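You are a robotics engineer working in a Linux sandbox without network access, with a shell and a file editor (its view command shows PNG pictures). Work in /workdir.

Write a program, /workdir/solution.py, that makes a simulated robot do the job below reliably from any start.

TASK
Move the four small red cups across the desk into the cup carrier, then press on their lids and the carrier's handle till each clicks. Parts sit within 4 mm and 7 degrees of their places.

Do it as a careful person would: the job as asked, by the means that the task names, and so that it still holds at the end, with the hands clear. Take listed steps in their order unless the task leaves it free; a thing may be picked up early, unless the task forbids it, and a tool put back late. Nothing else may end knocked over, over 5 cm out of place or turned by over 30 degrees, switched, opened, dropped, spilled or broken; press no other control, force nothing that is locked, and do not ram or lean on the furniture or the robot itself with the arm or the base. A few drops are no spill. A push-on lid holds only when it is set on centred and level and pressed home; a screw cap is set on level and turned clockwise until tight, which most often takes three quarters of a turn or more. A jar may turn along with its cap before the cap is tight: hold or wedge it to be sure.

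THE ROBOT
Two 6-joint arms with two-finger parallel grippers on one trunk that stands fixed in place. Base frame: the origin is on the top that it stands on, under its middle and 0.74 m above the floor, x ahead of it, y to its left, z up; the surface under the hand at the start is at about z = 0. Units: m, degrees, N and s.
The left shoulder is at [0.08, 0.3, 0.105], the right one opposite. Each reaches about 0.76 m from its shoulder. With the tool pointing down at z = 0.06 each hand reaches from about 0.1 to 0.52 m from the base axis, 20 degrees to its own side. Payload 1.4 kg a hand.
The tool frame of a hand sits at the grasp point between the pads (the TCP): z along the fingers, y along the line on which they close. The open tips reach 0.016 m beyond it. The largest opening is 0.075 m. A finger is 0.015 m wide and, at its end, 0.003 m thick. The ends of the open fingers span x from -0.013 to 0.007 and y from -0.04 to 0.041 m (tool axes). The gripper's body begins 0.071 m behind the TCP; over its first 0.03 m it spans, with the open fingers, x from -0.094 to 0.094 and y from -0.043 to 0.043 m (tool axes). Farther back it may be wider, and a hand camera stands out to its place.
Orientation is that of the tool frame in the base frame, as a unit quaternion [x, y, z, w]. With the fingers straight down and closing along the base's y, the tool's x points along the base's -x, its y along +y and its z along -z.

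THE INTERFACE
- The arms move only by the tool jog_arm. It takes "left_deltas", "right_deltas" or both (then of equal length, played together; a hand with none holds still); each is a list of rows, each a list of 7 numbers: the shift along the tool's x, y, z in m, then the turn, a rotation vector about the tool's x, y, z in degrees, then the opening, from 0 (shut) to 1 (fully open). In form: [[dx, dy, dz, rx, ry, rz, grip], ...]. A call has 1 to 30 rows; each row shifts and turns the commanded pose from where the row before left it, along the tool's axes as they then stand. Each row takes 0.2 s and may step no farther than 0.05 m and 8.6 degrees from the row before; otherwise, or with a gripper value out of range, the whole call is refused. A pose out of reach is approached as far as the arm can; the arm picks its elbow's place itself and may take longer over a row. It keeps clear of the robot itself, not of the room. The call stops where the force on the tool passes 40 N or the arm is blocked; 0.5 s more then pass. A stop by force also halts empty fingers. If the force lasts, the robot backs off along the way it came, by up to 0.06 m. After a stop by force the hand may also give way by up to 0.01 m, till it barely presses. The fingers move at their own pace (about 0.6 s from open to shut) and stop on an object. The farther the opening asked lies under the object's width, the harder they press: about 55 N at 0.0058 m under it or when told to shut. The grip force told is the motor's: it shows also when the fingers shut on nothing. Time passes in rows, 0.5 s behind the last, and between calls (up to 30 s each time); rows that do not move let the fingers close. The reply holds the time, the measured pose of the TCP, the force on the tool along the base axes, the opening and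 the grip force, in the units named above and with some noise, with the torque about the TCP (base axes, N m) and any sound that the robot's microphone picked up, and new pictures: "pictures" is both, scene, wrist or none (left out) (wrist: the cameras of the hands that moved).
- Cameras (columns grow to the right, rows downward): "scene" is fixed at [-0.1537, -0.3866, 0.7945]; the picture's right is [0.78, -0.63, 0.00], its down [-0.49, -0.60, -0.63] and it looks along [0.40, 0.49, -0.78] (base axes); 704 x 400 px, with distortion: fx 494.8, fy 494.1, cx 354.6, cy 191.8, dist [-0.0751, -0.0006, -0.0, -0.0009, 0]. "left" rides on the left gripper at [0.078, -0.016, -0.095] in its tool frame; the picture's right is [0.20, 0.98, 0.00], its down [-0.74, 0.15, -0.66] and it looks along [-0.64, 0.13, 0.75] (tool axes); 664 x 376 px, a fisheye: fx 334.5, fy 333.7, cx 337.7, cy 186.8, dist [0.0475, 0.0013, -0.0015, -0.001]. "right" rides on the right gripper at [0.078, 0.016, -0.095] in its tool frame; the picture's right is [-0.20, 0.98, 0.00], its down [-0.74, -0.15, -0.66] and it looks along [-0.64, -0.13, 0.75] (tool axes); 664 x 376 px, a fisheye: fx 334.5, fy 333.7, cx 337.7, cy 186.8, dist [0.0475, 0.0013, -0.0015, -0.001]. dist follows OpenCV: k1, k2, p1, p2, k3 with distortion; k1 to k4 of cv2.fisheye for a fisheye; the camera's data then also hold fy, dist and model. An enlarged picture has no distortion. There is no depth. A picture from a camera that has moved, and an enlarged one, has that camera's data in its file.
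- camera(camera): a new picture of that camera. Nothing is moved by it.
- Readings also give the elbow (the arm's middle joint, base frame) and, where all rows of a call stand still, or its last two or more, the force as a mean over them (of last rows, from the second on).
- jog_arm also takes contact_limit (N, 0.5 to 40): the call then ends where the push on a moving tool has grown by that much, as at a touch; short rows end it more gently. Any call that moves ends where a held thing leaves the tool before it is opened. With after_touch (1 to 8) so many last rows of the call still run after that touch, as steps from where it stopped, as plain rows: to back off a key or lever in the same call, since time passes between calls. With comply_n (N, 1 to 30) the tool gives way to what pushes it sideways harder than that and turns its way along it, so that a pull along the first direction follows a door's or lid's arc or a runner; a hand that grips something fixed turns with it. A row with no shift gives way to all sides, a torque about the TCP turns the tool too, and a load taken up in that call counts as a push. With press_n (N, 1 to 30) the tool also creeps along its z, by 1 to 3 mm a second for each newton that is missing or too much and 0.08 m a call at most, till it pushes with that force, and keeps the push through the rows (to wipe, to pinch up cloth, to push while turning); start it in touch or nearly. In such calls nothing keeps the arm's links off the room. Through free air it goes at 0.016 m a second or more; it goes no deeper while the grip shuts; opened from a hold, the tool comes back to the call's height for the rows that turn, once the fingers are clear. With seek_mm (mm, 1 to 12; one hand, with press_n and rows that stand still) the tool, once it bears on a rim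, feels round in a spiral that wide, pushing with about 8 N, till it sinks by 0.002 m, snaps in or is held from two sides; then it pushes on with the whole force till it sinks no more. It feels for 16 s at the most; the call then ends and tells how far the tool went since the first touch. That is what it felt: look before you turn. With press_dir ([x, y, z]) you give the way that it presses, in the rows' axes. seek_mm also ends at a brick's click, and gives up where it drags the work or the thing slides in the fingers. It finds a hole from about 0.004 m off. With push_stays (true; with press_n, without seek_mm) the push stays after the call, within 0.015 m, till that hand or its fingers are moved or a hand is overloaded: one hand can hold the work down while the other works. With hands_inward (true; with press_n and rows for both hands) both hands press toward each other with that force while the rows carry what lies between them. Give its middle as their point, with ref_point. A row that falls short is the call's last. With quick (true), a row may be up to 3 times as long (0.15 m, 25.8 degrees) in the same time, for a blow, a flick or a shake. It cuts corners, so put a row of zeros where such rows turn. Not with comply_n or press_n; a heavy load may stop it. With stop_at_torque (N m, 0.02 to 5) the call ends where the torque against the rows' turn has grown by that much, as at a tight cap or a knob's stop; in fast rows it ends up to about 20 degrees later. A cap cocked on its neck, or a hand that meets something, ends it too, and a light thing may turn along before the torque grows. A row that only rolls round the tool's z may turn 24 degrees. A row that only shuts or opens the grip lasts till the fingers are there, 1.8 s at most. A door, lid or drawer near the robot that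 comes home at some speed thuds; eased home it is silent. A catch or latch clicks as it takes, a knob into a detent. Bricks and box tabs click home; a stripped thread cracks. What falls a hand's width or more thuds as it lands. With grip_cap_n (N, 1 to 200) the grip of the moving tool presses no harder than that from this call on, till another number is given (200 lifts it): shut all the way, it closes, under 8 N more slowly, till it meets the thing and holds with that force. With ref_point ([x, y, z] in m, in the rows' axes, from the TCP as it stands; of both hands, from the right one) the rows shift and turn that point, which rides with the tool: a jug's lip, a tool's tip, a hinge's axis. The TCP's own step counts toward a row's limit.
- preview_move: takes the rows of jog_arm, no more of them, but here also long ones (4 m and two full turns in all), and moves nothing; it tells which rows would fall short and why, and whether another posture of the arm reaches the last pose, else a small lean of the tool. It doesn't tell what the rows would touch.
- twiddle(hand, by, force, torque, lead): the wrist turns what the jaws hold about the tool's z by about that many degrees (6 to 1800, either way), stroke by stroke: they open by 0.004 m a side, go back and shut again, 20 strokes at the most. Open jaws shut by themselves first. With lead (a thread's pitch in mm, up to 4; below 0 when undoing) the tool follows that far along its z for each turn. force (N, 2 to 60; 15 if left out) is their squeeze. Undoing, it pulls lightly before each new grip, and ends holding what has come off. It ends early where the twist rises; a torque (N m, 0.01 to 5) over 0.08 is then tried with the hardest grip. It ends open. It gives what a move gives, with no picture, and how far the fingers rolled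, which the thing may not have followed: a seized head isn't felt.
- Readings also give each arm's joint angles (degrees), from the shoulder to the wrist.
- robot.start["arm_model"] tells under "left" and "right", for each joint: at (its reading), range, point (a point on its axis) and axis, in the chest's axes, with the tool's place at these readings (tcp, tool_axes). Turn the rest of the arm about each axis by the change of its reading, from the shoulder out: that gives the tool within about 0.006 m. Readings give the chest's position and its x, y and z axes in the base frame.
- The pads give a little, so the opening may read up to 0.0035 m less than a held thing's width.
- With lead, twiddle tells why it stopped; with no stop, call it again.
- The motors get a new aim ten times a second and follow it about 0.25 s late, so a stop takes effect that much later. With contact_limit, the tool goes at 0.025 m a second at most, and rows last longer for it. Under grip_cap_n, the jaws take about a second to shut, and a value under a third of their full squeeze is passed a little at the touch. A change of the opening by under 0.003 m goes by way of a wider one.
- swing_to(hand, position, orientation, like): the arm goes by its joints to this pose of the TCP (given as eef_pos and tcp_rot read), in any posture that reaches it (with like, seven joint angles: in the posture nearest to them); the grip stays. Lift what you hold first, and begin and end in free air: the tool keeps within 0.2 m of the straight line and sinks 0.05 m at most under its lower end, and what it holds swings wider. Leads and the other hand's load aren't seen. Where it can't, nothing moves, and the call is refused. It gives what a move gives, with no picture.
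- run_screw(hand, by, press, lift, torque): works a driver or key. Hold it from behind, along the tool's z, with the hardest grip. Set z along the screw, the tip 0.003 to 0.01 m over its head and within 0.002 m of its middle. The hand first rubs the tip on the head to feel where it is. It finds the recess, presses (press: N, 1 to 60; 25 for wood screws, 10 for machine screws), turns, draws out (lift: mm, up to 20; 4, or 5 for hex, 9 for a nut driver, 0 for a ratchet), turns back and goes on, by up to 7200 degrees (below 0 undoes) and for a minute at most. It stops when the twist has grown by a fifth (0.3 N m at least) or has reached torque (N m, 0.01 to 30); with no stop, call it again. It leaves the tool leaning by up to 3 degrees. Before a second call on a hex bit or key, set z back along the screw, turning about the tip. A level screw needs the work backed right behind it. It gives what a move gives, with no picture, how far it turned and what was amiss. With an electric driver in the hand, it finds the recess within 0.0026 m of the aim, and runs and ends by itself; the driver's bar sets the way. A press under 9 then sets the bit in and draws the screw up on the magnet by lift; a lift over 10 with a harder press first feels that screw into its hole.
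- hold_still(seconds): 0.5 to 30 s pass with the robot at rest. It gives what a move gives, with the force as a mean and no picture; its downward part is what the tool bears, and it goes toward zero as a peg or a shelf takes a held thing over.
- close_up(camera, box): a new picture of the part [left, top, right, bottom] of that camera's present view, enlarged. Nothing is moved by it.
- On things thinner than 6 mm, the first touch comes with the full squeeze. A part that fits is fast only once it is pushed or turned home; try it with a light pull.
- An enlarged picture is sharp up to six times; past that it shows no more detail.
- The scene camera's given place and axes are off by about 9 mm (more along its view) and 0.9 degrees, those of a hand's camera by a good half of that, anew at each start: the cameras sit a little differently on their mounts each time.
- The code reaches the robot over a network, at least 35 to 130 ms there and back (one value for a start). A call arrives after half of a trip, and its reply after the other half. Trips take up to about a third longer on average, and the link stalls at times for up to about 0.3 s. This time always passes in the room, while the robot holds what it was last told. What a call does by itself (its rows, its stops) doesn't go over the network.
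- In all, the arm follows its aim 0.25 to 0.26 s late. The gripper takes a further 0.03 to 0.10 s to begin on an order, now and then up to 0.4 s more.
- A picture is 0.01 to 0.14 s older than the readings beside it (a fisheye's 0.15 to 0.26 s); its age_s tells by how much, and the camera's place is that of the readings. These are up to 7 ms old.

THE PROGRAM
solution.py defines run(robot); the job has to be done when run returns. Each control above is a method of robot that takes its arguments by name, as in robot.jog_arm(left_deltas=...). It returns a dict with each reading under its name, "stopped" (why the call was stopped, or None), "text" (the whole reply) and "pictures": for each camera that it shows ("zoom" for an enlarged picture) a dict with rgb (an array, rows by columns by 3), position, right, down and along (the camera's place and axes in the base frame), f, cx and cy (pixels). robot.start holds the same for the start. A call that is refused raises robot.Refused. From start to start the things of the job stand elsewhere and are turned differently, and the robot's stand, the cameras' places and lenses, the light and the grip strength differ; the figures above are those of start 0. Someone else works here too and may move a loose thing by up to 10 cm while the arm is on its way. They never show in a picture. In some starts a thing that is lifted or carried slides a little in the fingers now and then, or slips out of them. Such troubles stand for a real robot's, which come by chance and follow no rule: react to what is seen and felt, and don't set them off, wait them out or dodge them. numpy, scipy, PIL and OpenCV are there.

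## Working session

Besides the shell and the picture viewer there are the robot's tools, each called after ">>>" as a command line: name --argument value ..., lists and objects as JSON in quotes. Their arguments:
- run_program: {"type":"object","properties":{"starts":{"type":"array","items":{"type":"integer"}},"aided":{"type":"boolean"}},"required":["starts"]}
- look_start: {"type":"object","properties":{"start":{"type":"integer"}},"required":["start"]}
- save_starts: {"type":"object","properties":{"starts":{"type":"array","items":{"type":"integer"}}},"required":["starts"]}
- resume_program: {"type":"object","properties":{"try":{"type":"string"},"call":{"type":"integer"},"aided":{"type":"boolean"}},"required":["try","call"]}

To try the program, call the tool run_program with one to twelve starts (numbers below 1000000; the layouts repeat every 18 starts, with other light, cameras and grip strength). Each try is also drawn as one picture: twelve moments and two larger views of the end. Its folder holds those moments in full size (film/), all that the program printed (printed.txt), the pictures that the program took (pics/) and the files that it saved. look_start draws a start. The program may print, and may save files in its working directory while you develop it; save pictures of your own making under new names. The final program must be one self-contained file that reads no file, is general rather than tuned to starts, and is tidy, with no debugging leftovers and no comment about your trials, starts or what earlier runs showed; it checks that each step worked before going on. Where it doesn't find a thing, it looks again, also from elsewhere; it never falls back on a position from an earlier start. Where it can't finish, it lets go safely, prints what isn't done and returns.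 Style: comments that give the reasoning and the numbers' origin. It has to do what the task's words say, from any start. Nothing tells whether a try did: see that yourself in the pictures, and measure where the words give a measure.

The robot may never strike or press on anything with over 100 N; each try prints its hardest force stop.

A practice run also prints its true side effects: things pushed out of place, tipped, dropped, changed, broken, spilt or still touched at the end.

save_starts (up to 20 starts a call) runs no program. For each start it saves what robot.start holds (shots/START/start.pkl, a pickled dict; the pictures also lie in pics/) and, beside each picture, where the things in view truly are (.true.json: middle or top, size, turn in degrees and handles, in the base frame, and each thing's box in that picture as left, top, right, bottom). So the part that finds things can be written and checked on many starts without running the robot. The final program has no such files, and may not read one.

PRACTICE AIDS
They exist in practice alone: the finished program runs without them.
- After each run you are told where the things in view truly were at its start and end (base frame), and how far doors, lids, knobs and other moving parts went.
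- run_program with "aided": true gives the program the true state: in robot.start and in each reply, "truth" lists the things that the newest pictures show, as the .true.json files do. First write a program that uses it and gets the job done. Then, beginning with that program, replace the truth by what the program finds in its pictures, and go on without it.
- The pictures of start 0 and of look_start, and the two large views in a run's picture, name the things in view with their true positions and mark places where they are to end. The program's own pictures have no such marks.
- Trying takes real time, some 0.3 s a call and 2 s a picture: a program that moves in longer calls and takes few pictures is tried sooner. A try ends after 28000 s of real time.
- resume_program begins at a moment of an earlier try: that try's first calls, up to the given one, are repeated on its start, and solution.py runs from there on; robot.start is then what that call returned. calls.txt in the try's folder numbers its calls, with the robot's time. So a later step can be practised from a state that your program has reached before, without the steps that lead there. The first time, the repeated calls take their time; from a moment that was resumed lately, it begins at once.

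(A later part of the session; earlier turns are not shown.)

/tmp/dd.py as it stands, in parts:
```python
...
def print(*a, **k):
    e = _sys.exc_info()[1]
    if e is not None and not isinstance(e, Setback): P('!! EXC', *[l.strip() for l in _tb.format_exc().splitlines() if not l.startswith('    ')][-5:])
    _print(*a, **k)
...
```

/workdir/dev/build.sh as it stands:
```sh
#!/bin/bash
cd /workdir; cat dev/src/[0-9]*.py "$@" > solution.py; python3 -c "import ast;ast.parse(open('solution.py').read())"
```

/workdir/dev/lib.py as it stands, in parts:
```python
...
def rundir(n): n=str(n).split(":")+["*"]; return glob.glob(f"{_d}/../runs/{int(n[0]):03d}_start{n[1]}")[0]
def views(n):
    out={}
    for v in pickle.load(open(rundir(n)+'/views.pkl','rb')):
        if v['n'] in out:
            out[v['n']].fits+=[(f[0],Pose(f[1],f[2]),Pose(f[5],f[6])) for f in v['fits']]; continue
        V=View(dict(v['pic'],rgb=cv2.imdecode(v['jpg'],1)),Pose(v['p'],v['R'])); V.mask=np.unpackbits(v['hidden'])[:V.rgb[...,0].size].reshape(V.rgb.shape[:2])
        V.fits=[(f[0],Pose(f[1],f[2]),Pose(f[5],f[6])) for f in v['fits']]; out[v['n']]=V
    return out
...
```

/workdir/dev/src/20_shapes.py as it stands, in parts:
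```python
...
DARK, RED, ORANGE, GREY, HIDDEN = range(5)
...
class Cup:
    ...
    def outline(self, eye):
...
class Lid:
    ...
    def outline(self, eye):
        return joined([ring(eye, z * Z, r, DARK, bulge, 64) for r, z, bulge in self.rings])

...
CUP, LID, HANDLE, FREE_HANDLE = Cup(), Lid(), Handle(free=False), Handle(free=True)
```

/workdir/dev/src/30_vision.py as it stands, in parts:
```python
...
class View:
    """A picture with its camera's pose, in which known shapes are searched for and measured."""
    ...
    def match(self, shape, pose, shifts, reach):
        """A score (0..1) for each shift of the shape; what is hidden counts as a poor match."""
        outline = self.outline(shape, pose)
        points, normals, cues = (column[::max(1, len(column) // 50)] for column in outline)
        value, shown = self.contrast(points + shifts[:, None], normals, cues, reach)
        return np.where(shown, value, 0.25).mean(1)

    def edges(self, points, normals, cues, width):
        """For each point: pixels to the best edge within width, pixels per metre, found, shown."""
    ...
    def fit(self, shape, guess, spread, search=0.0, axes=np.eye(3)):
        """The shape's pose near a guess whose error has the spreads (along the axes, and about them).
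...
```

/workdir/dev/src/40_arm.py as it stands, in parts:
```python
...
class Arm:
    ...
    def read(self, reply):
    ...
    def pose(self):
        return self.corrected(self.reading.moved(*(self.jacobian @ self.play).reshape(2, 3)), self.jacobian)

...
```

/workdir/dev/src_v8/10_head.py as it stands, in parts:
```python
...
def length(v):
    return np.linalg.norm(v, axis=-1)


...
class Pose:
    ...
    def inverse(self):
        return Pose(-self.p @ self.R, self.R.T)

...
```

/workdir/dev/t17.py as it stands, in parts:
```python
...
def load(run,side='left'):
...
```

```bash
cd /workdir/runs/033_start1002; python3 - <<'E'
import glob,json,cv2,numpy as np,os
fs=sorted(glob.glob('pics/*.png'),key=os.path.getmtime)
cams=[int(l.split()[0]) for l in open('calls.txt') if l.split()[-1] in('camera','close_up')]
fs=[f for f in fs if not f.startswith('pics/000')]
print(len(fs),len(cams))
for f in fs[-19:]:
    d=json.load(open(f[:-4]+'.json')); print(f,np.round(d['position'],3), d.get('time'))
E
```

```text
116 116
pics/338_right.png [ 0.44  -0.064  0.18 ] None
pics/301_left.png [0.446 0.163 0.212] None
pics/285_left.png [0.195 0.155 0.166] None
pics/158_left.png [0.2   0.143 0.152] None
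pics/189_right.png [ 0.346 -0.187  0.116] None
pics/093_left.png [0.326 0.25  0.221] None
pics/022_left.png [0.174 0.042 0.26 ] None
pics/275_left.png [ 0.236 -0.082  0.09 ] None
pics/344_right.png [ 0.439 -0.063  0.12 ] None
pics/198_right.png [ 0.345 -0.189  0.122] None
pics/178_right.png [0.187 0.026 0.253] None
pics/016_left.png [0.115 0.23  0.261] None
pics/156_left.png [0.201 0.143 0.172] None
pics/244_left.png [ 0.075 -0.126  0.097] None
pics/134_left.png [0.382 0.312 0.177] None
pics/259_left.png [0.276 0.129 0.181] None
pics/125_left.png [0.21  0.07  0.195] None
pics/246_left.png [ 0.071 -0.124  0.083] None
pics/061_left.png [0.233 0.254 0.221] None
```

```bash
cd /workdir/runs; for d in 0{26,29,30,32}_*; do echo "$d $(grep 'follow<take handle' $d/log.txt | sed -E 's/.*sup ([0-9.]+)\/[0-9.]+ seen ([0-9.]+).*/\1(\2)/' | tr '\n' ' ')"; done | awk '{m=1; for(i=2;i<=NF;i++){v=$i+0; if(v<m)m=v}; print m, $0}' | sort -n | head -14; ls 033_start1002/pics | grep png | sort -n | tr '\n' ' ' | cut -c1-1800; grep -n -E 'camera|close_up' 033_start1002/calls.txt | awk '{print $1}' | cut -d: -f2 | tr '\n' ' '
```

```text
0.5 032_start252 0.94(0.89) 0.90(1.00) 0.50(1.00) 
0.53 029_start101 0.88(0.58) 0.84(0.63) 0.53(1.00) 0.59(1.00) 
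0.56 030_start205 0.93(0.56) 0.93(0.78) 0.56(1.00) 0.64(1.00) 
0.57 032_start227 0.97(0.74) 0.93(0.79) 0.57(1.00) 
0.58 026_start77 0.97(0.70) 0.94(0.80) 0.58(1.00) 
0.59 029_start119 1.00(0.57) 0.96(0.74) 0.59(1.00) 
0.6 026_start79 1.00(0.57) 0.97(0.69) 0.60(1.00) 0.69(1.00) 
0.6 026_start83 1.00(0.62) 0.92(0.77) 0.61(1.00) 0.60(1.00) 
0.61 029_start87 0.99(0.68) 0.99(0.89) 0.61(1.00) 
0.61 029_start91 0.97(0.60) 0.99(0.76) 0.69(1.00) 0.61(1.00) 
0.61 032_start217 0.98(0.54) 0.94(0.64) 0.61(1.00) 0.74(1.00) 
0.63 026_start84 0.97(0.62) 0.98(0.82) 0.63(1.00) 
0.63 030_start206 0.90(0.74) 0.97(0.92) 0.63(1.00) 
0.64 032_start228 0.94(0.55) 0.90(0.77) 0.64(1.00) 
000_left.png 000_right.png 000_scene.png 007_left.png 011_left.png 014_left.png 015_left.png 016_left.png 019_left.png 022_left.png 023_zoom.png 027_left.png 030_left.png 033_left.png 035_left.png 040_left.png 043_left.png 045_left.png 048_left.png 051_left.png 053_left.png 058_left.png 061_left.png 064_left.png 067_left.png 069_left.png 074_left.png 076_left.png 079_left.png 081_left.png 083_left.png 085_left.png 090_left.png 093_left.png 096_left.png 098_left.png 101_left.png 105_left.png 108_left.png 110_left.png 114_left.png 116_left.png 119_left.png 121_left.png 125_left.png 128_left.png 131_left.png 134_left.png 138_left.png 142_left.png 145_left.png 148_left.png 153_left.png 156_left.png 158_left.png 162_left.png 167_right.png 170_right.png 173_right.png 174_right.png 175_right.png 178_right.png 180_right.png 183_right.png 186_right.png 189_right.png 192_right.png 198_right.png 200_right.png 202_right.png 208_right.png 210_right.png 213_right.png 215_right.png 218_right.png 223_right.png 225_right.png 227_right.png 234_right.png 239_left.png 242_left.png 244_left.png 246_left.png 251_left.png 254_left.png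 257_left.png 259_left.png 265_left.png 267_left.png 271_left.png 273_left.png 275_left.png 280_left.png 282_left.png 285_left.png 291_left.png 296_left.png 298_left.png 301_left.png 304_left.png 306_left.png 309_left.png 311_left.png 313_left.png 317_left.png 319_left.png 323_left.png 326_left.png 328_left.png 332_right.png 335_right.png 338_right.png 344_right.png 349_right.png 351_right.png 354_right.png 356_right.png 366_right.png 369_right.png 
6 9 12 13 14 16 18 19 21 24 26 28 32 34 36 39 41 43 47 49 52 54 56 60 62 64 66 68 70 74 76 79 81 83 87 89 91 95 97 99 101 105 107 110 113 116 120 122 125 130 132 134 138 142 145 148 149 150 152 154 156 159 162 165 170 172 174 179 181 184 186 188 193 195 197 203 207 210 212 214 219 221 224 226 232 234 237 239 241 246 248 251 256 261 263 266 268 270 273 275 277 280 282 286 289 291 294 297 300 306 310 312 315 317 327 329 
```

```bash
cd /workdir/dev; ./build.sh dev/debug.py; for r in 032_start252 029_start101 030_start205; do grep 'follow<take handle' ../runs/$r/log.txt | cut -c1-160; done
```

```text
   v264 follow<take handle [416.4,41.4,12.5] d [-2.2,-1.4,-0.5] tilt [-0.6,-0.1] yaw 90.5 sup 0.94/0.75 seen 0.89 sd [0.3,2.0,0.7]
   v268 follow<take handle [416.6,41.8,13.7] d [0.2,0.4,1.3] tilt [-0.1,-0.3] yaw 90.4 sup 0.90/0.60 seen 1.00 sd [0.2,0.4,0.4]
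   v270 follow<take handle [415.7,40.8,14.2] d [-0.9,-1.0,0.5] tilt [-0.1,-0.1] yaw 90.5 sup 0.50/0.31 seen 1.00 sd [0.2,0.5,0.6]
   v281 follow<take handle [468.6,37.9,12.4] d [1.5,-4.2,0.2] tilt [-0.4,-0.6] yaw 89.4 sup 0.88/0.71 seen 0.58 sd [0.6,3.5,1.5]
   v284 follow<take handle [467.8,37.8,11.7] d [-0.8,-0.1,-0.7] tilt [0.1,-0.2] yaw 89.7 sup 0.84/0.70 seen 0.63 sd [0.5,3.0,1.2]
   v287 follow<take handle [466.6,38.6,14.2] d [-1.2,0.8,2.5] tilt [-0.3,-0.3] yaw 89.9 sup 0.53/0.32 seen 1.00 sd [0.2,0.4,0.3]
   v291 follow<take handle [466.3,37.7,14.0] d [-0.4,-0.9,-0.2] tilt [-0.5,-0.2] yaw 89.8 sup 0.59/0.38 seen 1.00 sd [0.2,0.3,0.4]
   v255 follow<take handle [464.5,90.6,10.6] d [-2.0,-2.6,-0.9] tilt [-0.2,0.0] yaw 89.4 sup 0.93/0.84 seen 0.56 sd [0.5,3.4,1.7]
   v257 follow<take handle [464.7,90.5,12.2] d [0.2,-0.0,1.6] tilt [-0.2,-0.1] yaw 89.6 sup 0.93/0.72 seen 0.78 sd [0.3,2.1,0.7]
   v260 follow<take handle [465.0,91.1,13.5] d [0.3,0.6,1.3] tilt [-0.5,-0.1] yaw 89.9 sup 0.56/0.38 seen 1.00 sd [0.2,0.3,0.4]
   v263 follow<take handle [465.4,91.1,13.9] d [0.4,-0.1,0.3] tilt [-0.4,-0.2] yaw 89.7 sup 0.64/0.46 seen 1.00 sd [0.1,0.3,0.4]
```

>>> run_program --starts '[1002]'

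```text
start 1002: the program ran to its end; ended at 563 s after 321 calls; force stops 0; side effects: none; picture: runs/034_start1002/film.png
truly, at the start (base frame, m): small red cup middle [0.484, 0.334, 0.048], turned -88.0 degrees; small red cup middle [0.45, 0.247, 0.048], turned 123.0 degrees; small red cup middle [0.283, 0.334, 0.048], turned 5.0 degrees; small red cup middle [0.354, 0.245, 0.048], turned -8.0 degrees; small black lid middle [0.39, -0.1, 0.018], turned -90.0 degrees; small black lid middle [0.45, -0.186, 0.018], turned 18.0 degrees; small black lid middle [0.3, -0.171, 0.018], turned -81.0 degrees; small black lid middle [0.191, -0.127, 0.014], turned -74.0 degrees; carrier handle middle [0.465, 0.045, 0.071], turned -90.0 degrees; display module middle [0.43, -0.305, 0.022], turned -90.0 degrees; driver module middle [0.36, -0.281, 0.024], turned -90.0 degrees; driver module middle [0.36, -0.334, 0.024], turned -90.0 degrees; encoder knob middle [0.43, -0.38, 0.028], turned -90.0 degrees; plug-in relay middle [0.29, -0.3, 0.033], turned -90.0 degrees; driver module middle [0.36, -0.387, 0.024], turned -90.0 degrees; plug-in relay middle [0.29, -0.375, 0.033], turned -90.0 degrees
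truly, at the end (base frame, m): small red cup middle [0.282, 0.088, 0.051], turned -139.0 degrees; small red cup middle [0.282, 0.003, 0.051], turned 79.0 degrees; small red cup middle [0.368, 0.002, 0.051], turned -49.0 degrees; small red cup middle [0.368, 0.088, 0.051], turned -33.0 degrees; small black lid middle [0.368, 0.002, 0.092], turned -152.0 degrees; small black lid middle [0.282, 0.003, 0.092], turned 56.0 degrees; small black lid middle [0.282, 0.088, 0.092], turned -47.0 degrees; small black lid middle [0.368, 0.088, 0.092], turned -95.0 degrees; carrier handle middle [0.325, 0.045, 0.088], turned -90.0 degrees; plug-in relay middle [0.29, -0.375, 0.033], turned -90.0 degrees; plug-in relay middle [0.29, -0.3, 0.033], turned -90.0 degrees; driver module middle [0.36, -0.387, 0.024], turned -90.0 degrees; driver module middle [0.36, -0.334, 0.024], turned -90.0 degrees; driver module middle [0.36, -0.281, 0.024], turned -90.0 degrees; encoder knob middle [0.43, -0.38, 0.028], turned -90.0 degrees; display module middle [0.43, -0.305, 0.022], turned -90.0 degrees
Trying again: a handle is not where it was.
Done: the four cups are in the carrier, and their lids and the handle have clicked home.
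```

```bash
cd /workdir/dev; cp final_033.py ../solution.py; grep -E 'follow<take handle|!!' ../runs/034_start1002/log.txt | cut -c1-160; n=$(grep 'follow<take handle' ../runs/034_start1002/log.txt | sed -E 's/ *v([0-9]+).*/\1/' | tr '\n' ' '); set -- $n; python3 show.py 34:1002 1.1 2 $2 $3 ${3}r ${@: -1}
```

```text
   v271 follow<take handle [472.0,38.9,13.3] d [1.8,-3.0,0.2] tilt [0.0,-0.7] yaw 90.1 sup 0.83/0.72 seen 0.57 sd [0.6,3.3,1.4]
   v273 follow<take handle [470.2,40.8,12.4] d [-1.7,1.9,-1.0] tilt [0.2,-0.3] yaw 90.4 sup 0.84/0.59 seen 0.72 sd [0.4,2.1,0.7]
   v277 follow<take handle [469.8,40.4,13.0] d [-0.4,-0.4,0.6] tilt [0.2,0.0] yaw 90.3 sup 0.38/0.23 seen 1.00 sd [0.2,0.4,0.5]
!! a handle is not where it was follow<take
   v288 follow<take handle [473.2,47.0,15.7] d [3.7,3.9,4.5] tilt [0.1,-0.8] yaw 89.6 sup 0.93/0.76 seen 0.55 sd [0.6,3.4,1.1]
   v294 follow<take handle [471.5,46.8,14.4] d [-1.7,-0.2,-1.3] tilt [-0.2,-0.6] yaw 89.7 sup 0.93/0.76 seen 0.55 sd [0.5,3.5,1.2]
   v296 follow<take handle [470.0,46.0,13.3] d [-1.5,-0.8,-1.1] tilt [-0.4,-0.3] yaw 89.7 sup 0.67/0.40 seen 1.00 sd [0.2,0.4,0.1]
```

View /workdir/dev/a.png

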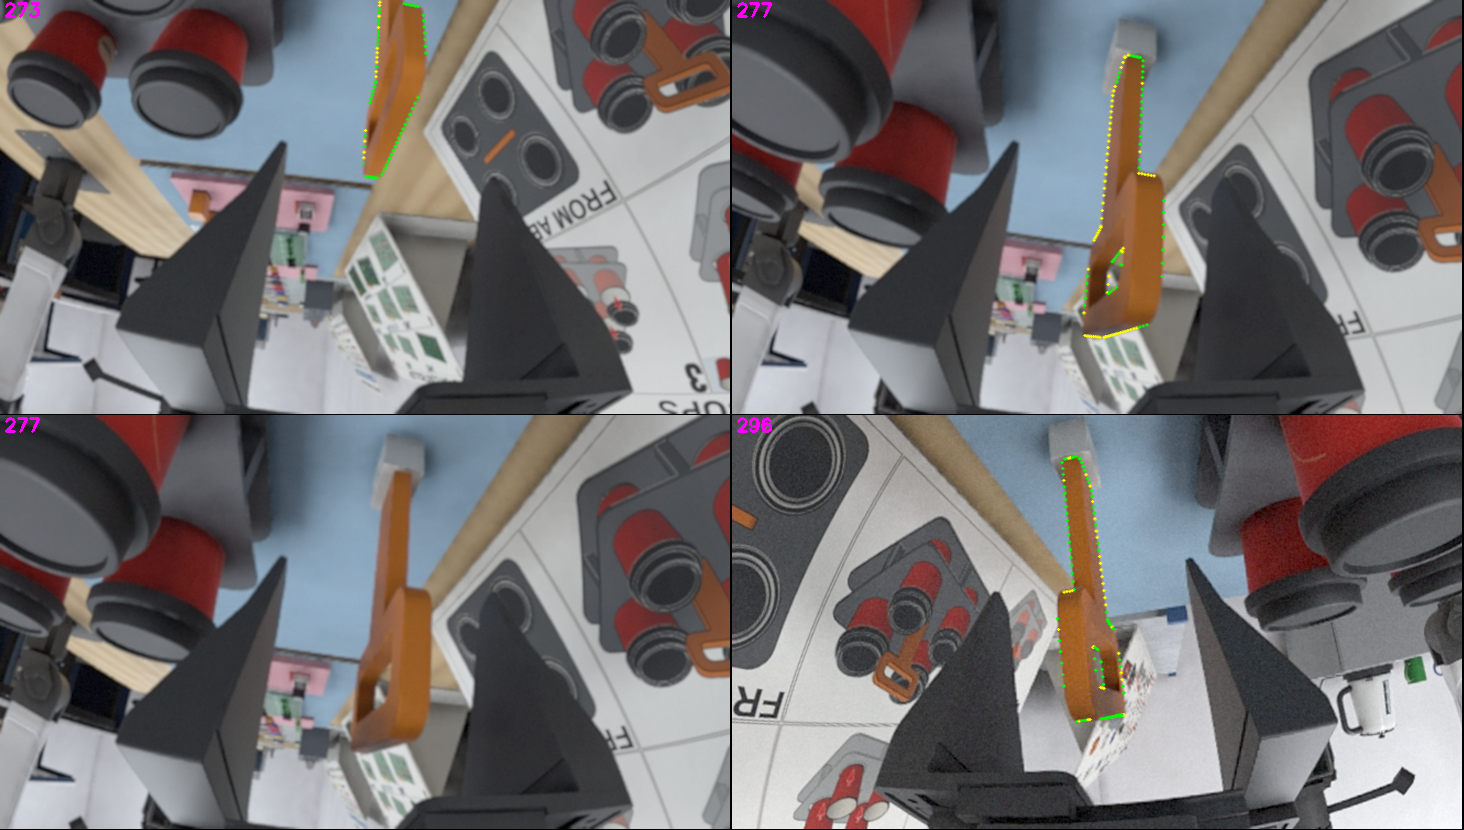

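```bash
cd /workdir/dev; cat ../runs/0{2[3-6],29,30,32,34}_*/log.txt | grep -A1 'follow<take' | grep -B1 '^!!.*not where' | grep follow\<take | grep -v '^!!' | sed -E 's/.*take (\w+).*sup ([0-9.]+)\/([0-9.]+).*/\1:\2/' | sort | tr '\n' ' '; echo; for k in cup lid handle; do echo -n "$k ok: "; cat ../runs/0{2[3-6],29,30,32,34}_*/log.txt | grep "follow<take $k" | sed -E 's/.*sup ([0-9.]+)\/.*/\1/' | sort -n | awk '$1>0.25' | head -14 | tr '\n' ' '; echo; done
cat > t33.py <<'E'
from lib import *
import re
for r in ['34:1002','32:252','32:227','30:205','29:101','29:119','32:217','30:206','32:233','32:218']:
    L=open(rundir(r)+'/log.txt').read().split('\n'); V=views(r)
    for n in [int(re.match(r'   v(\d+)',l).group(1)) for l in L if 'follow<take handle' in l and 'seen 1.00' in l]:
        v=V[n]; v.cues[...,HIDDEN]=v.mask; p=v.fits[-1][1]
        P,N,C=v.outline(HANDLE,p); off,sc,found,shown=v.edges(P,N,C,4)
        q=p.inverse()(P); nn=N@p.R; mm=off/sc*1e3; side=np.sign(p.inverse()(v.pose.p)[1])
        out=[]
        for name,sel in (('stem',q[:,2]<0.078),('loop',q[:,2]>0.08)):
            for s in (1,-1):
                m=sel&found&(nn[:,1]*side*s>0.6); out.append('%s%+d %5.2f(%2d/%2d)'%(name,s,np.median(mm[m]) if m.any() else np.nan,m.sum(),(sel&(nn[:,1]*side*s>0.6)).sum()))
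        print(r,n,*out,'px/mm %.1f'%(np.median(sc)/1e3),'within2 %.2f'%((found&(abs(off)<2)).mean()))
E
python3 t33.py
```

```text
cup:0.05 cup:0.06 cup:0.08 cup:0.10 cup:0.10 handle:0.38 lid:0.00 lid:0.00 lid:0.05 lid:0.09 lid:0.17 
cup ok: 0.64 0.72 0.72 0.73 0.75 0.76 0.77 0.77 0.78 0.79 0.79 0.79 0.79 0.79 
lid ok: 0.68 0.68 0.68 0.72 0.72 0.72 0.72 0.72 0.73 0.73 0.73 0.73 0.74 0.75 
handle ok: 0.38 0.50 0.52 0.53 0.55 0.56 0.56 0.57 0.57 0.57 0.58 0.59 0.59 0.59 
34:1002 277 stem+1 -0.52( 6/29) stem-1 -0.07(16/17) loop+1 -0.08(12/20) loop-1 -0.02(15/17) px/mm 2.5 within2 0.48
34:1002 296 stem+1 -0.14(15/29) stem-1 -0.08(18/19) loop+1 -0.13(16/17) loop-1 -0.12(14/15) px/mm 2.3 within2 0.77
32:252 268 stem+1 -0.03(26/29) stem-1 -0.18( 9/ 9) loop+1 -0.14(14/15) loop-1 -0.05(26/26) px/mm 1.9 within2 0.93
32:252 270 stem+1 -0.45( 9/29) stem-1 -0.15(15/15) loop+1 -0.14( 6/14) loop-1  0.01(17/26) px/mm 2.4 within2 0.54
32:227 257 stem+1 -0.11(19/29) stem-1 -0.10(17/17) loop+1 -0.02(11/16) loop-1 -0.03(11/12) px/mm 2.4 within2 0.67
30:205 260 stem+1 -0.10(14/29) stem-1 -0.04(15/15) loop+1 -0.14( 6/16) loop-1 -0.05(17/29) px/mm 2.6 within2 0.59
30:205 263 stem+1 -0.02(20/29) stem-1 -0.05(15/15) loop+1 -0.19( 5/15) loop-1  0.00(20/29) px/mm 2.5 within2 0.66
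29:101 287 stem+1 -0.13(15/29) stem-1 -0.16(16/17) loop+1 -0.02( 8/18) loop-1 -0.05(14/14) px/mm 2.5 within2 0.60
29:101 291 stem+1 -0.07(19/29) stem-1 -0.10(15/16) loop+1 -0.13(10/18) loop-1 -0.08(20/32) px/mm 2.4 within2 0.65
29:119 320 stem+1 -0.05(14/29) stem-1 -0.04(18/18) loop+1  0.02(10/14) loop-1  0.00(12/26) px/mm 2.2 within2 0.63
32:217 261 stem+1 -0.01(17/29) stem-1 -0.04(17/17) loop+1 -0.02( 6/15) loop-1 -0.02(17/26) px/mm 2.5 within2 0.64
32:217 264 stem+1 -0.01(25/29) stem-1 -0.02(17/17) loop+1  0.01(11/14) loop-1 -0.00(15/26) px/mm 2.5 within2 0.76
30:206 281 stem+1 -0.08(17/29) stem-1 -0.08(15/15) loop+1 -0.04(10/16) loop-1 -0.05(21/30) px/mm 2.5 within2 0.67
32:233 255 stem+1 -0.03(29/29) stem-1 -0.20(10/10) loop+1 -0.12(14/14) loop-1 -0.03(26/26) px/mm 1.8 within2 0.99
32:233 257 stem+1 -0.07(23/29) stem-1 -0.07(16/16) loop+1 -0.08(10/14) loop-1 -0.01(20/26) px/mm 2.3 within2 0.80
32:218 276 stem+1  0.01(26/29) stem-1 -0.04( 9/ 9) loop+1 -0.14(13/14) loop-1 -0.03(26/26) px/mm 1.9 within2 0.96
32:218 278 stem+1 -0.07(20/29) stem-1 -0.10(14/14) loop+1 -0.14( 9/14) loop-1 -0.01(20/26) px/mm 2.3 within2 0.76
```

```bash
cd /workdir/dev; cat > t34.py <<'E'
from lib import *
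import re,sys
oc=View.contrast; K=[1.0]
def contrast(s,points,normals,cues,reach):
    if reach==1.8: reach=np.where(cues==ORANGE,K[0],1.8)[:,None]
    return oc(s,points,normals,cues,reach)
View.contrast=contrast
rows={}
for r in ['34:1002','32:252','32:227','30:205','29:101','29:119','32:217','30:206','32:233','32:218','32:232','30:211']:
    L=open(rundir(r)+'/log.txt').read().split('\n'); V=views(r)
    for key,spread,search in (('follow<take handle',(0.006,0.006,0.004,0.04,0.04,0.04),0.005),('sits<put handle',[0.003]*3+[0.06]*3,0.004),('sits<review handle',[0.003]*3+[0.06]*3,0.004)):
      for n in [int(re.match(r'   v(\d+)',l).group(1)) for l in L if key in l]:
        v=V[n]; v.cues[...,HIDDEN]=v.mask; f=[f for f in v.fits if f[0]=='Handle'][0 if 'sits' in key else -1]
        res=[]
        for k in (1.8,2.6,3.4):
            K[0]=k; res.append(v.fit(HANDLE,f[2],spread,search))
        rows.setdefault(key,[]).append([q.support for q in res]+[length((q.p+q.R[:,2]*.09)-(res[0].p+res[0].R[:,2]*.09))*1e3 for q in res[1:]])
np.set_printoptions(precision=2)
for k,v in rows.items():
    v=np.array(v); v=v[np.argsort(v[:,0])]; print(k,len(v)); print(v[:12].T); print('median',np.median(v,0),'max',v.max(0))
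E
python3 t34.py
```

```text
follow<take handle 42
[[0.38 0.5  0.53 0.56 0.57 0.59 0.59 0.61 0.63 0.64 0.67 0.71]
 [0.56 0.68 0.74 0.69 0.73 0.75 0.75 0.83 0.75 0.71 0.76 0.92]
 [0.71 0.81 0.78 0.71 0.77 0.82 0.81 0.84 0.8  0.75 0.74 0.91]
 [1.33 0.1  0.06 0.15 0.07 0.15 0.12 0.23 0.1  0.06 0.99 0.18]
 [1.29 0.14 0.03 0.15 0.05 0.22 0.28 0.07 0.04 0.11 1.71 0.16]]
median [0.9  0.96 0.96 0.06 0.06] max [1.   1.   1.   1.33 1.71]
sits<put handle 12
[[0.93 0.94 0.94 0.95 0.95 0.95 0.96 0.96 0.98 0.98 0.99 1.  ]
 [0.98 0.98 0.96 0.97 0.98 0.97 0.98 0.97 1.   1.   0.99 0.98]
 [0.98 0.98 0.96 0.97 0.98 0.97 0.99 0.97 1.   1.   0.99 1.  ]
 [0.03 0.02 0.07 0.01 0.08 0.01 0.16 0.02 0.15 0.04 0.01 0.01]
 [0.03 0.02 0.07 0.01 0.08 0.01 0.11 0.08 0.15 0.04 0.02 0.02]]
median [0.95 0.98 0.98 0.03 0.04] max [1.   1.   1.   0.16 0.15]
sits<review handle 17
[[0.   0.01 0.01 0.02 0.02 0.77 0.77 0.77 0.78 0.79 0.81 0.82]
 [0.   0.04 0.02 0.08 0.06 0.87 0.86 0.85 0.84 0.88 0.86 0.85]
 [0.   0.08 0.01 0.06 0.03 0.88 0.86 0.84 0.86 0.88 0.86 0.86]
 [0.   6.08 0.49 6.04 5.05 0.03 0.05 0.12 0.05 0.02 0.05 0.02]
 [0.   7.29 1.52 2.28 4.27 0.05 0.05 0.09 0.09 0.02 0.09 0.08]]
median [0.78 0.86 0.86 0.04 0.08] max [0.89 0.96 0.96 6.08 7.29]
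```

```bash
cd /workdir; ls; ls dev | head -80; cat build.sh; diff solution.py dev/final_033.py && echo same; grep -n "1.8" dev/src/30_vision.py
```

```text
dev
pics
runs
shots
solution.py
start0
a.png
a1.png
b.png
base.py
build.sh
camcls.py
debug.py
drop.py
e1.py
e2.py
e3.py
e4.py
e5.py
ed.py
ev.py
f1.py
f10.py
f2.py
f3.py
f4.py
f5.py
f6.py
f7.py
f8.py
f9.py
final_033.py
good_024_debug.py
good_026_debug.py
good_030_debug.py
good_032_debug.py
kin.py
lg.sh
lib.py
lids.py
m0.png
m1.png
m2.png
mont.py
p1.py
p2.py
p3.py
p4.py
p5.py
r1.py
r2.py
sheet.py
show.py
sm.py
src
src_v1
src_v2
src_v3
src_v4
src_v5
src_v6
src_v7
src_v8
t1.py
t10.py
t11.py
t12.py
t13.py
t14.py
t15.py
t16.py
t17.py
t18.py
t19.py
t2.py
t20.py
t21.py
t22.py
t23.py
t24.py
t25.py
t26.pkl
t26.py
t27.py
t28.py
t29.py
same
85:        value, shown = self.contrast(points + offsets[:, None, None] * step, step, cues, 1.8)cat: build.sh: No such file or directory
```

```bash
cd /workdir; cat dev/src/30_vision.py; cat dev/ed.py
```

```text
# -------------------------------------------------------------------------------------- vision

def camera_pose(picture):
    axes = np.array([picture['right'], picture['down'], picture['along']]).T
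    return Pose(picture['position'], Rotation.from_matrix(axes).as_matrix())


class View:
    """A picture with its camera's pose, in which known shapes are searched for and measured."""

    def __init__(self, picture, pose):
        self.pose, self.lens, self.dist = pose, picture.get('model'), picture.get('dist')
        self.focal = np.array([picture['f'], picture.get('fy', picture['f'])])
        self.centre = np.array([picture['cx'], picture['cy']])
        self.rgb = cv2.GaussianBlur(picture['rgb'].astype(np.float32), (0, 0), 0.8)
        r, g, b = cv2.split(self.rgb)
        most, least = np.maximum(np.maximum(r, g), b), np.minimum(np.minimum(r, g), b)
        # The cues are ratios, so that exposure drops out, scaled to change by about 1 across a good edge.
        self.cues = np.dstack([-np.log(most + 10) / 0.7, np.maximum(r - g, 0) / (r + g + 20) / 0.4,
                               np.clip(np.minimum(2 * (g - b), r - g - 0.7 * b) / (r + 20) / 0.25, 0, 1),
                               np.clip(1.6 - (most - least) / (most + 10) / 0.2, 0, 1), 0 * r])
        self.cues[[0, -1], :, HIDDEN] = self.cues[:, [0, -1], HIDDEN] = 1
        # The level from which a cue counts as that colour; black is half as bright as the brighter parts.
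        self.least = {DARK: np.percentile(self.cues[::4, ::4, DARK], 25) + 1, RED: 0.8, ORANGE: 0.6, GREY: 0.6}

    def pixels(self, points):
        c = (points - self.pose.p) @ self.pose.R
        u = c[..., :2] / np.maximum(c[..., 2:], 1e-4)
        r2, k = (u * u).sum(-1, keepdims=True) + 1e-12, self.dist
        if self.lens == 'fisheye':
            angle = np.arctan(np.sqrt(r2))
            u = u * angle / np.sqrt(r2) * np.polyval([*k[::-1], 1], angle * angle)
        elif self.lens:
            u = u * np.polyval([k[4], k[1], k[0], 1], np.minimum(r2, 2))
        return u * self.focal + self.centre

    def cues_at(self, points):
        rows, columns = self.rgb.shape[:2]
        u = np.clip(self.pixels(points) + 0.5, 0, (columns - 1, rows - 1)).astype(int)
        return self.cues[u[..., 1], u[..., 0]]

    def hide(self, points, margin=4, hidden=1):
        """Marks as hidden, or as shown again, the hull of these points and margin pixels round it."""
        points = points[(points - self.pose.p) @ self.pose.R[:, 2] > 0.01]
        if len(points) > 2:
            hull = cv2.convexHull(np.clip(self.pixels(points), -4000, 4000).astype(np.int32))
            mask = np.zeros(self.rgb.shape[:2], np.uint8)
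            cv2.fillConvexPoly(mask, hull, 1)
            cv2.polylines(mask, [hull], True, 1, 2 * margin + 1)
            self.cues[mask > 0, HIDDEN] = hidden

    def outline(self, shape, pose):
        points, normals, cues = visible(shape, pose.inverse()(self.pose.p))
        return pose(points), normals @ pose.R.T, cues

    def contrast(self, points, normals, cues, reach):
        """How well (0..1) the picture changes as it should across each point, and whether it shows."""
        inner, outer = self.cues_at(points - reach * normals), self.cues_at(points + reach * normals)
        drop = inner - outer
        drop[..., GREY] = inner[..., GREY] * np.minimum(4 * np.abs(drop[..., DARK]) + drop[..., GREY], 1)
        value = np.clip(drop[..., np.arange(len(cues)), cues], 0, 1)
        return value, inner[..., HIDDEN] + outer[..., HIDDEN] == 0

    def match(self, shape, pose, shifts, reach):
        """A score (0..1) for each shift of the shape; what is hidden counts as a poor match."""
        outline = self.outline(shape, pose)
        points, normals, cues = (column[::max(1, len(column) // 50)] for column in outline)
        value, shown = self.contrast(points + shifts[:, None], normals, cues, reach)
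        return np.where(shown, value, 0.25).mean(1)

    def edges(self, points, normals, cues, width):
        """For each point: pixels to the best edge within width, pixels per metre, found, shown."""
        at = self.pixels(points)
        along = unit(self.pixels(points + 1e-4 * np.cross(normals, points - self.pose.p)) - at)
        across = along[:, ::-1] * (1, -1)
        scale = ((self.pixels(points + 1e-5 * normals) - at) * across).sum(1) / 1e-5
        across, scale = across * np.sign(scale)[:, None], np.maximum(np.abs(scale), 1)
        offsets = np.arange(-width - 1, width + 1.01, 0.5)
        path = (at[:, None] + offsets[:, None] * across[:, None]).astype(np.float32)
        profile = sum(cv2.remap(self.rgb, path + side * along[:, None].astype(np.float32), None,
                                cv2.INTER_LINEAR, borderMode=cv2.BORDER_REPLICATE) for side in (-1, 0, 1)) / 3
        slope = length(profile[:, 2:] - profile[:, :-2])
        before, here, after = slope[:, :-2], slope[:, 1:-1], slope[:, 2:]
        offsets, step = offsets[2:-2], normals / scale[:, None]
        value, shown = self.contrast(points + offsets[:, None, None] * step, step, cues, 1.8)
        peaks = here * (here >= before) * (here > after) * (here > 2) * ((value > 0.12) & shown).T
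        best = np.arange(len(at)), np.argmax(peaks * np.exp(-0.5 * (offsets / width) ** 2), 1)
        # A parabola through the three samples round the peak places the edge between pixels.
        fraction = 0.25 * (before - after)[best] / np.minimum((before - 2 * here + after)[best], -1e-9)
        found = peaks[best] > 0
        return np.where(found, offsets[best[1]] + fraction, 0), scale, found, shown[len(offsets) // 2]

    def fit(self, shape, guess, spread, search=0.0, axes=np.eye(3)):
        """The shape's pose near a guess whose error has the spreads (along the axes, and about them).

        The result also tells the share of the visible outline that lies on edges (support), how closely
        it does (merit), the share of the outline that is visible (seen) and the spreads that are left.
        """
        spread, pose = np.asarray(spread, float), guess
        if search:
            sight = unit(guess.p + shape.height / 2 * Z - self.pose.p)
            side = unit(np.cross(sight, X + Y + Z))
            steps = np.linspace(-search, search, 19)
            shifts = grid(steps, steps, steps[1::4]) @ np.array([side, np.cross(sight, side), sight])
            score = self.match(shape, guess, shifts, max(search / 9, 0.001))
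            pose = guess.moved(shifts[np.argmax(score - 0.01 * length(shifts @ axes / spread[:3]) ** 2)])
        # Edges are sought in an ever narrower band of pixels; those far from the rest lose their weight.
        for width in (7, 5, 3, 2, 2):
            points, normals, cues = self.outline(shape, pose)
            offset, scale, found, shown = self.edges(points, normals, cues, width)
            slopes = scale[:, None] * np.c_[normals @ axes, np.cross(points - pose.p, normals) @ axes] * spread
            drift = np.r_[(pose.p - guess.p) @ axes, turn_vector(pose.R @ guess.R.T) @ axes] / spread
            change = np.zeros(6)
            for softness in (0.6, 0.4, 0.25, 0.25):
                weight = found / (1 + ((offset - slopes @ change) / (softness * width)) ** 2) ** 2
                normal = slopes.T @ (slopes * weight[:, None]) + np.eye(6)
                change = np.linalg.solve(normal, slopes.T @ (weight * offset) - drift)
            pose = pose.moved(*(change * spread).reshape(2, 3) @ axes.T)
        pose.support = (found & shown & (np.abs(offset - slopes @ change) < 1)).sum() / max(shown.sum(), 1)
        pose.merit = weight.sum() / max(shown.sum(), 1)
        pose.seen, pose.spread = shown.mean(), spread * np.sqrt(np.diag(np.linalg.inv(normal)))
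        return pose

    def coloured(self, shape, pose):
        """Whether the shape's own colour lies just within its outline."""
        points, normals, cues = self.outline(shape, pose)
        inner = self.cues_at((points - 0.003 * normals)[cues == shape.cue])
        levels = inner[inner[:, HIDDEN] == 0, shape.cue]
        return len(levels) > 5 and np.percentile(levels, 75) > self.least[shape.cue]

    def find(self, shape, area, z, yaws=(0,), strict=1.0):
        """All things of this shape that stand in the area (x, x, y, y) at about height z, best first."""
        # The outline changes little within a tile of 0.064 m, so one of them is slid over each tile.
        shifts = grid(*[np.arange(-0.03, 0.031, 0.004)] * 2, (0,))
        hits = []
        for tile in grid(*(np.arange(low + 0.03, high + 0.03, 0.064) for low, high in (area[:2], area[2:])), (z,)):
            cues = self.cues_at(tile + shifts + 0.6 * shape.height * Z)
            if not (cues[cues[:, HIDDEN] == 0, shape.cue] > self.least[shape.cue]).any():
                continue
            for yaw in yaws:
                pose = Pose(tile, turn(yaw * Z))
                score = self.match(shape, pose, shifts, 0.004)
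                hits.append((score.max(), pose.moved(shifts[np.argmax(score)])))
        tried, things = [], []
        for score, pose in sorted(hits, key=lambda hit: -hit[0])[:24]:
            if score < 0.42 or any(length((pose.p - p)[:2]) < 0.02 for p in tried):
                continue
            tried.append(pose.p)
            pose = self.fit(shape, pose, (0.01, 0.01, 0.008, shape.lean, shape.lean, 0.1), 0.008)
            # What is so far off that it cannot be placed to 6 mm cannot be told from other things either.
            if (pose.support > strict * shape.support and pose.seen > 0.45 and pose.spread[:2].max() < 0.006
                    and self.coloured(shape, pose)
                    and all(length((pose.p - other.p)[:2]) > 1.5 * shape.radius for other in things)):
                things.append(pose)
        return things


def sub(f,a,b):
    f='/workdir/dev/src/'+{'A':'40_arm.py','S':'20_shapes.py','V':'30_vision.py','D':'50_desk.py','J':'60_job.py','H':'10_head.py'}[f]
    s=open(f).read(); assert s.count(a)==1,(f,a,s.count(a)); open(f,'w').write(s.replace(a,b))
def cut(f,a,b,new):
    """replace from the start of a up to the start of b"""
    f='/workdir/dev/src/'+{'A':'40_arm.py','S':'20_shapes.py','V':'30_vision.py','D':'50_desk.py','J':'60_job.py','H':'10_head.py'}[f]
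    s=open(f).read(); assert s.count(a)==1,(f,a,s.count(a)); i=s.index(a); j=s.index(b,i+1); open(f,'w').write(s[:i]+new+s[j:])
```

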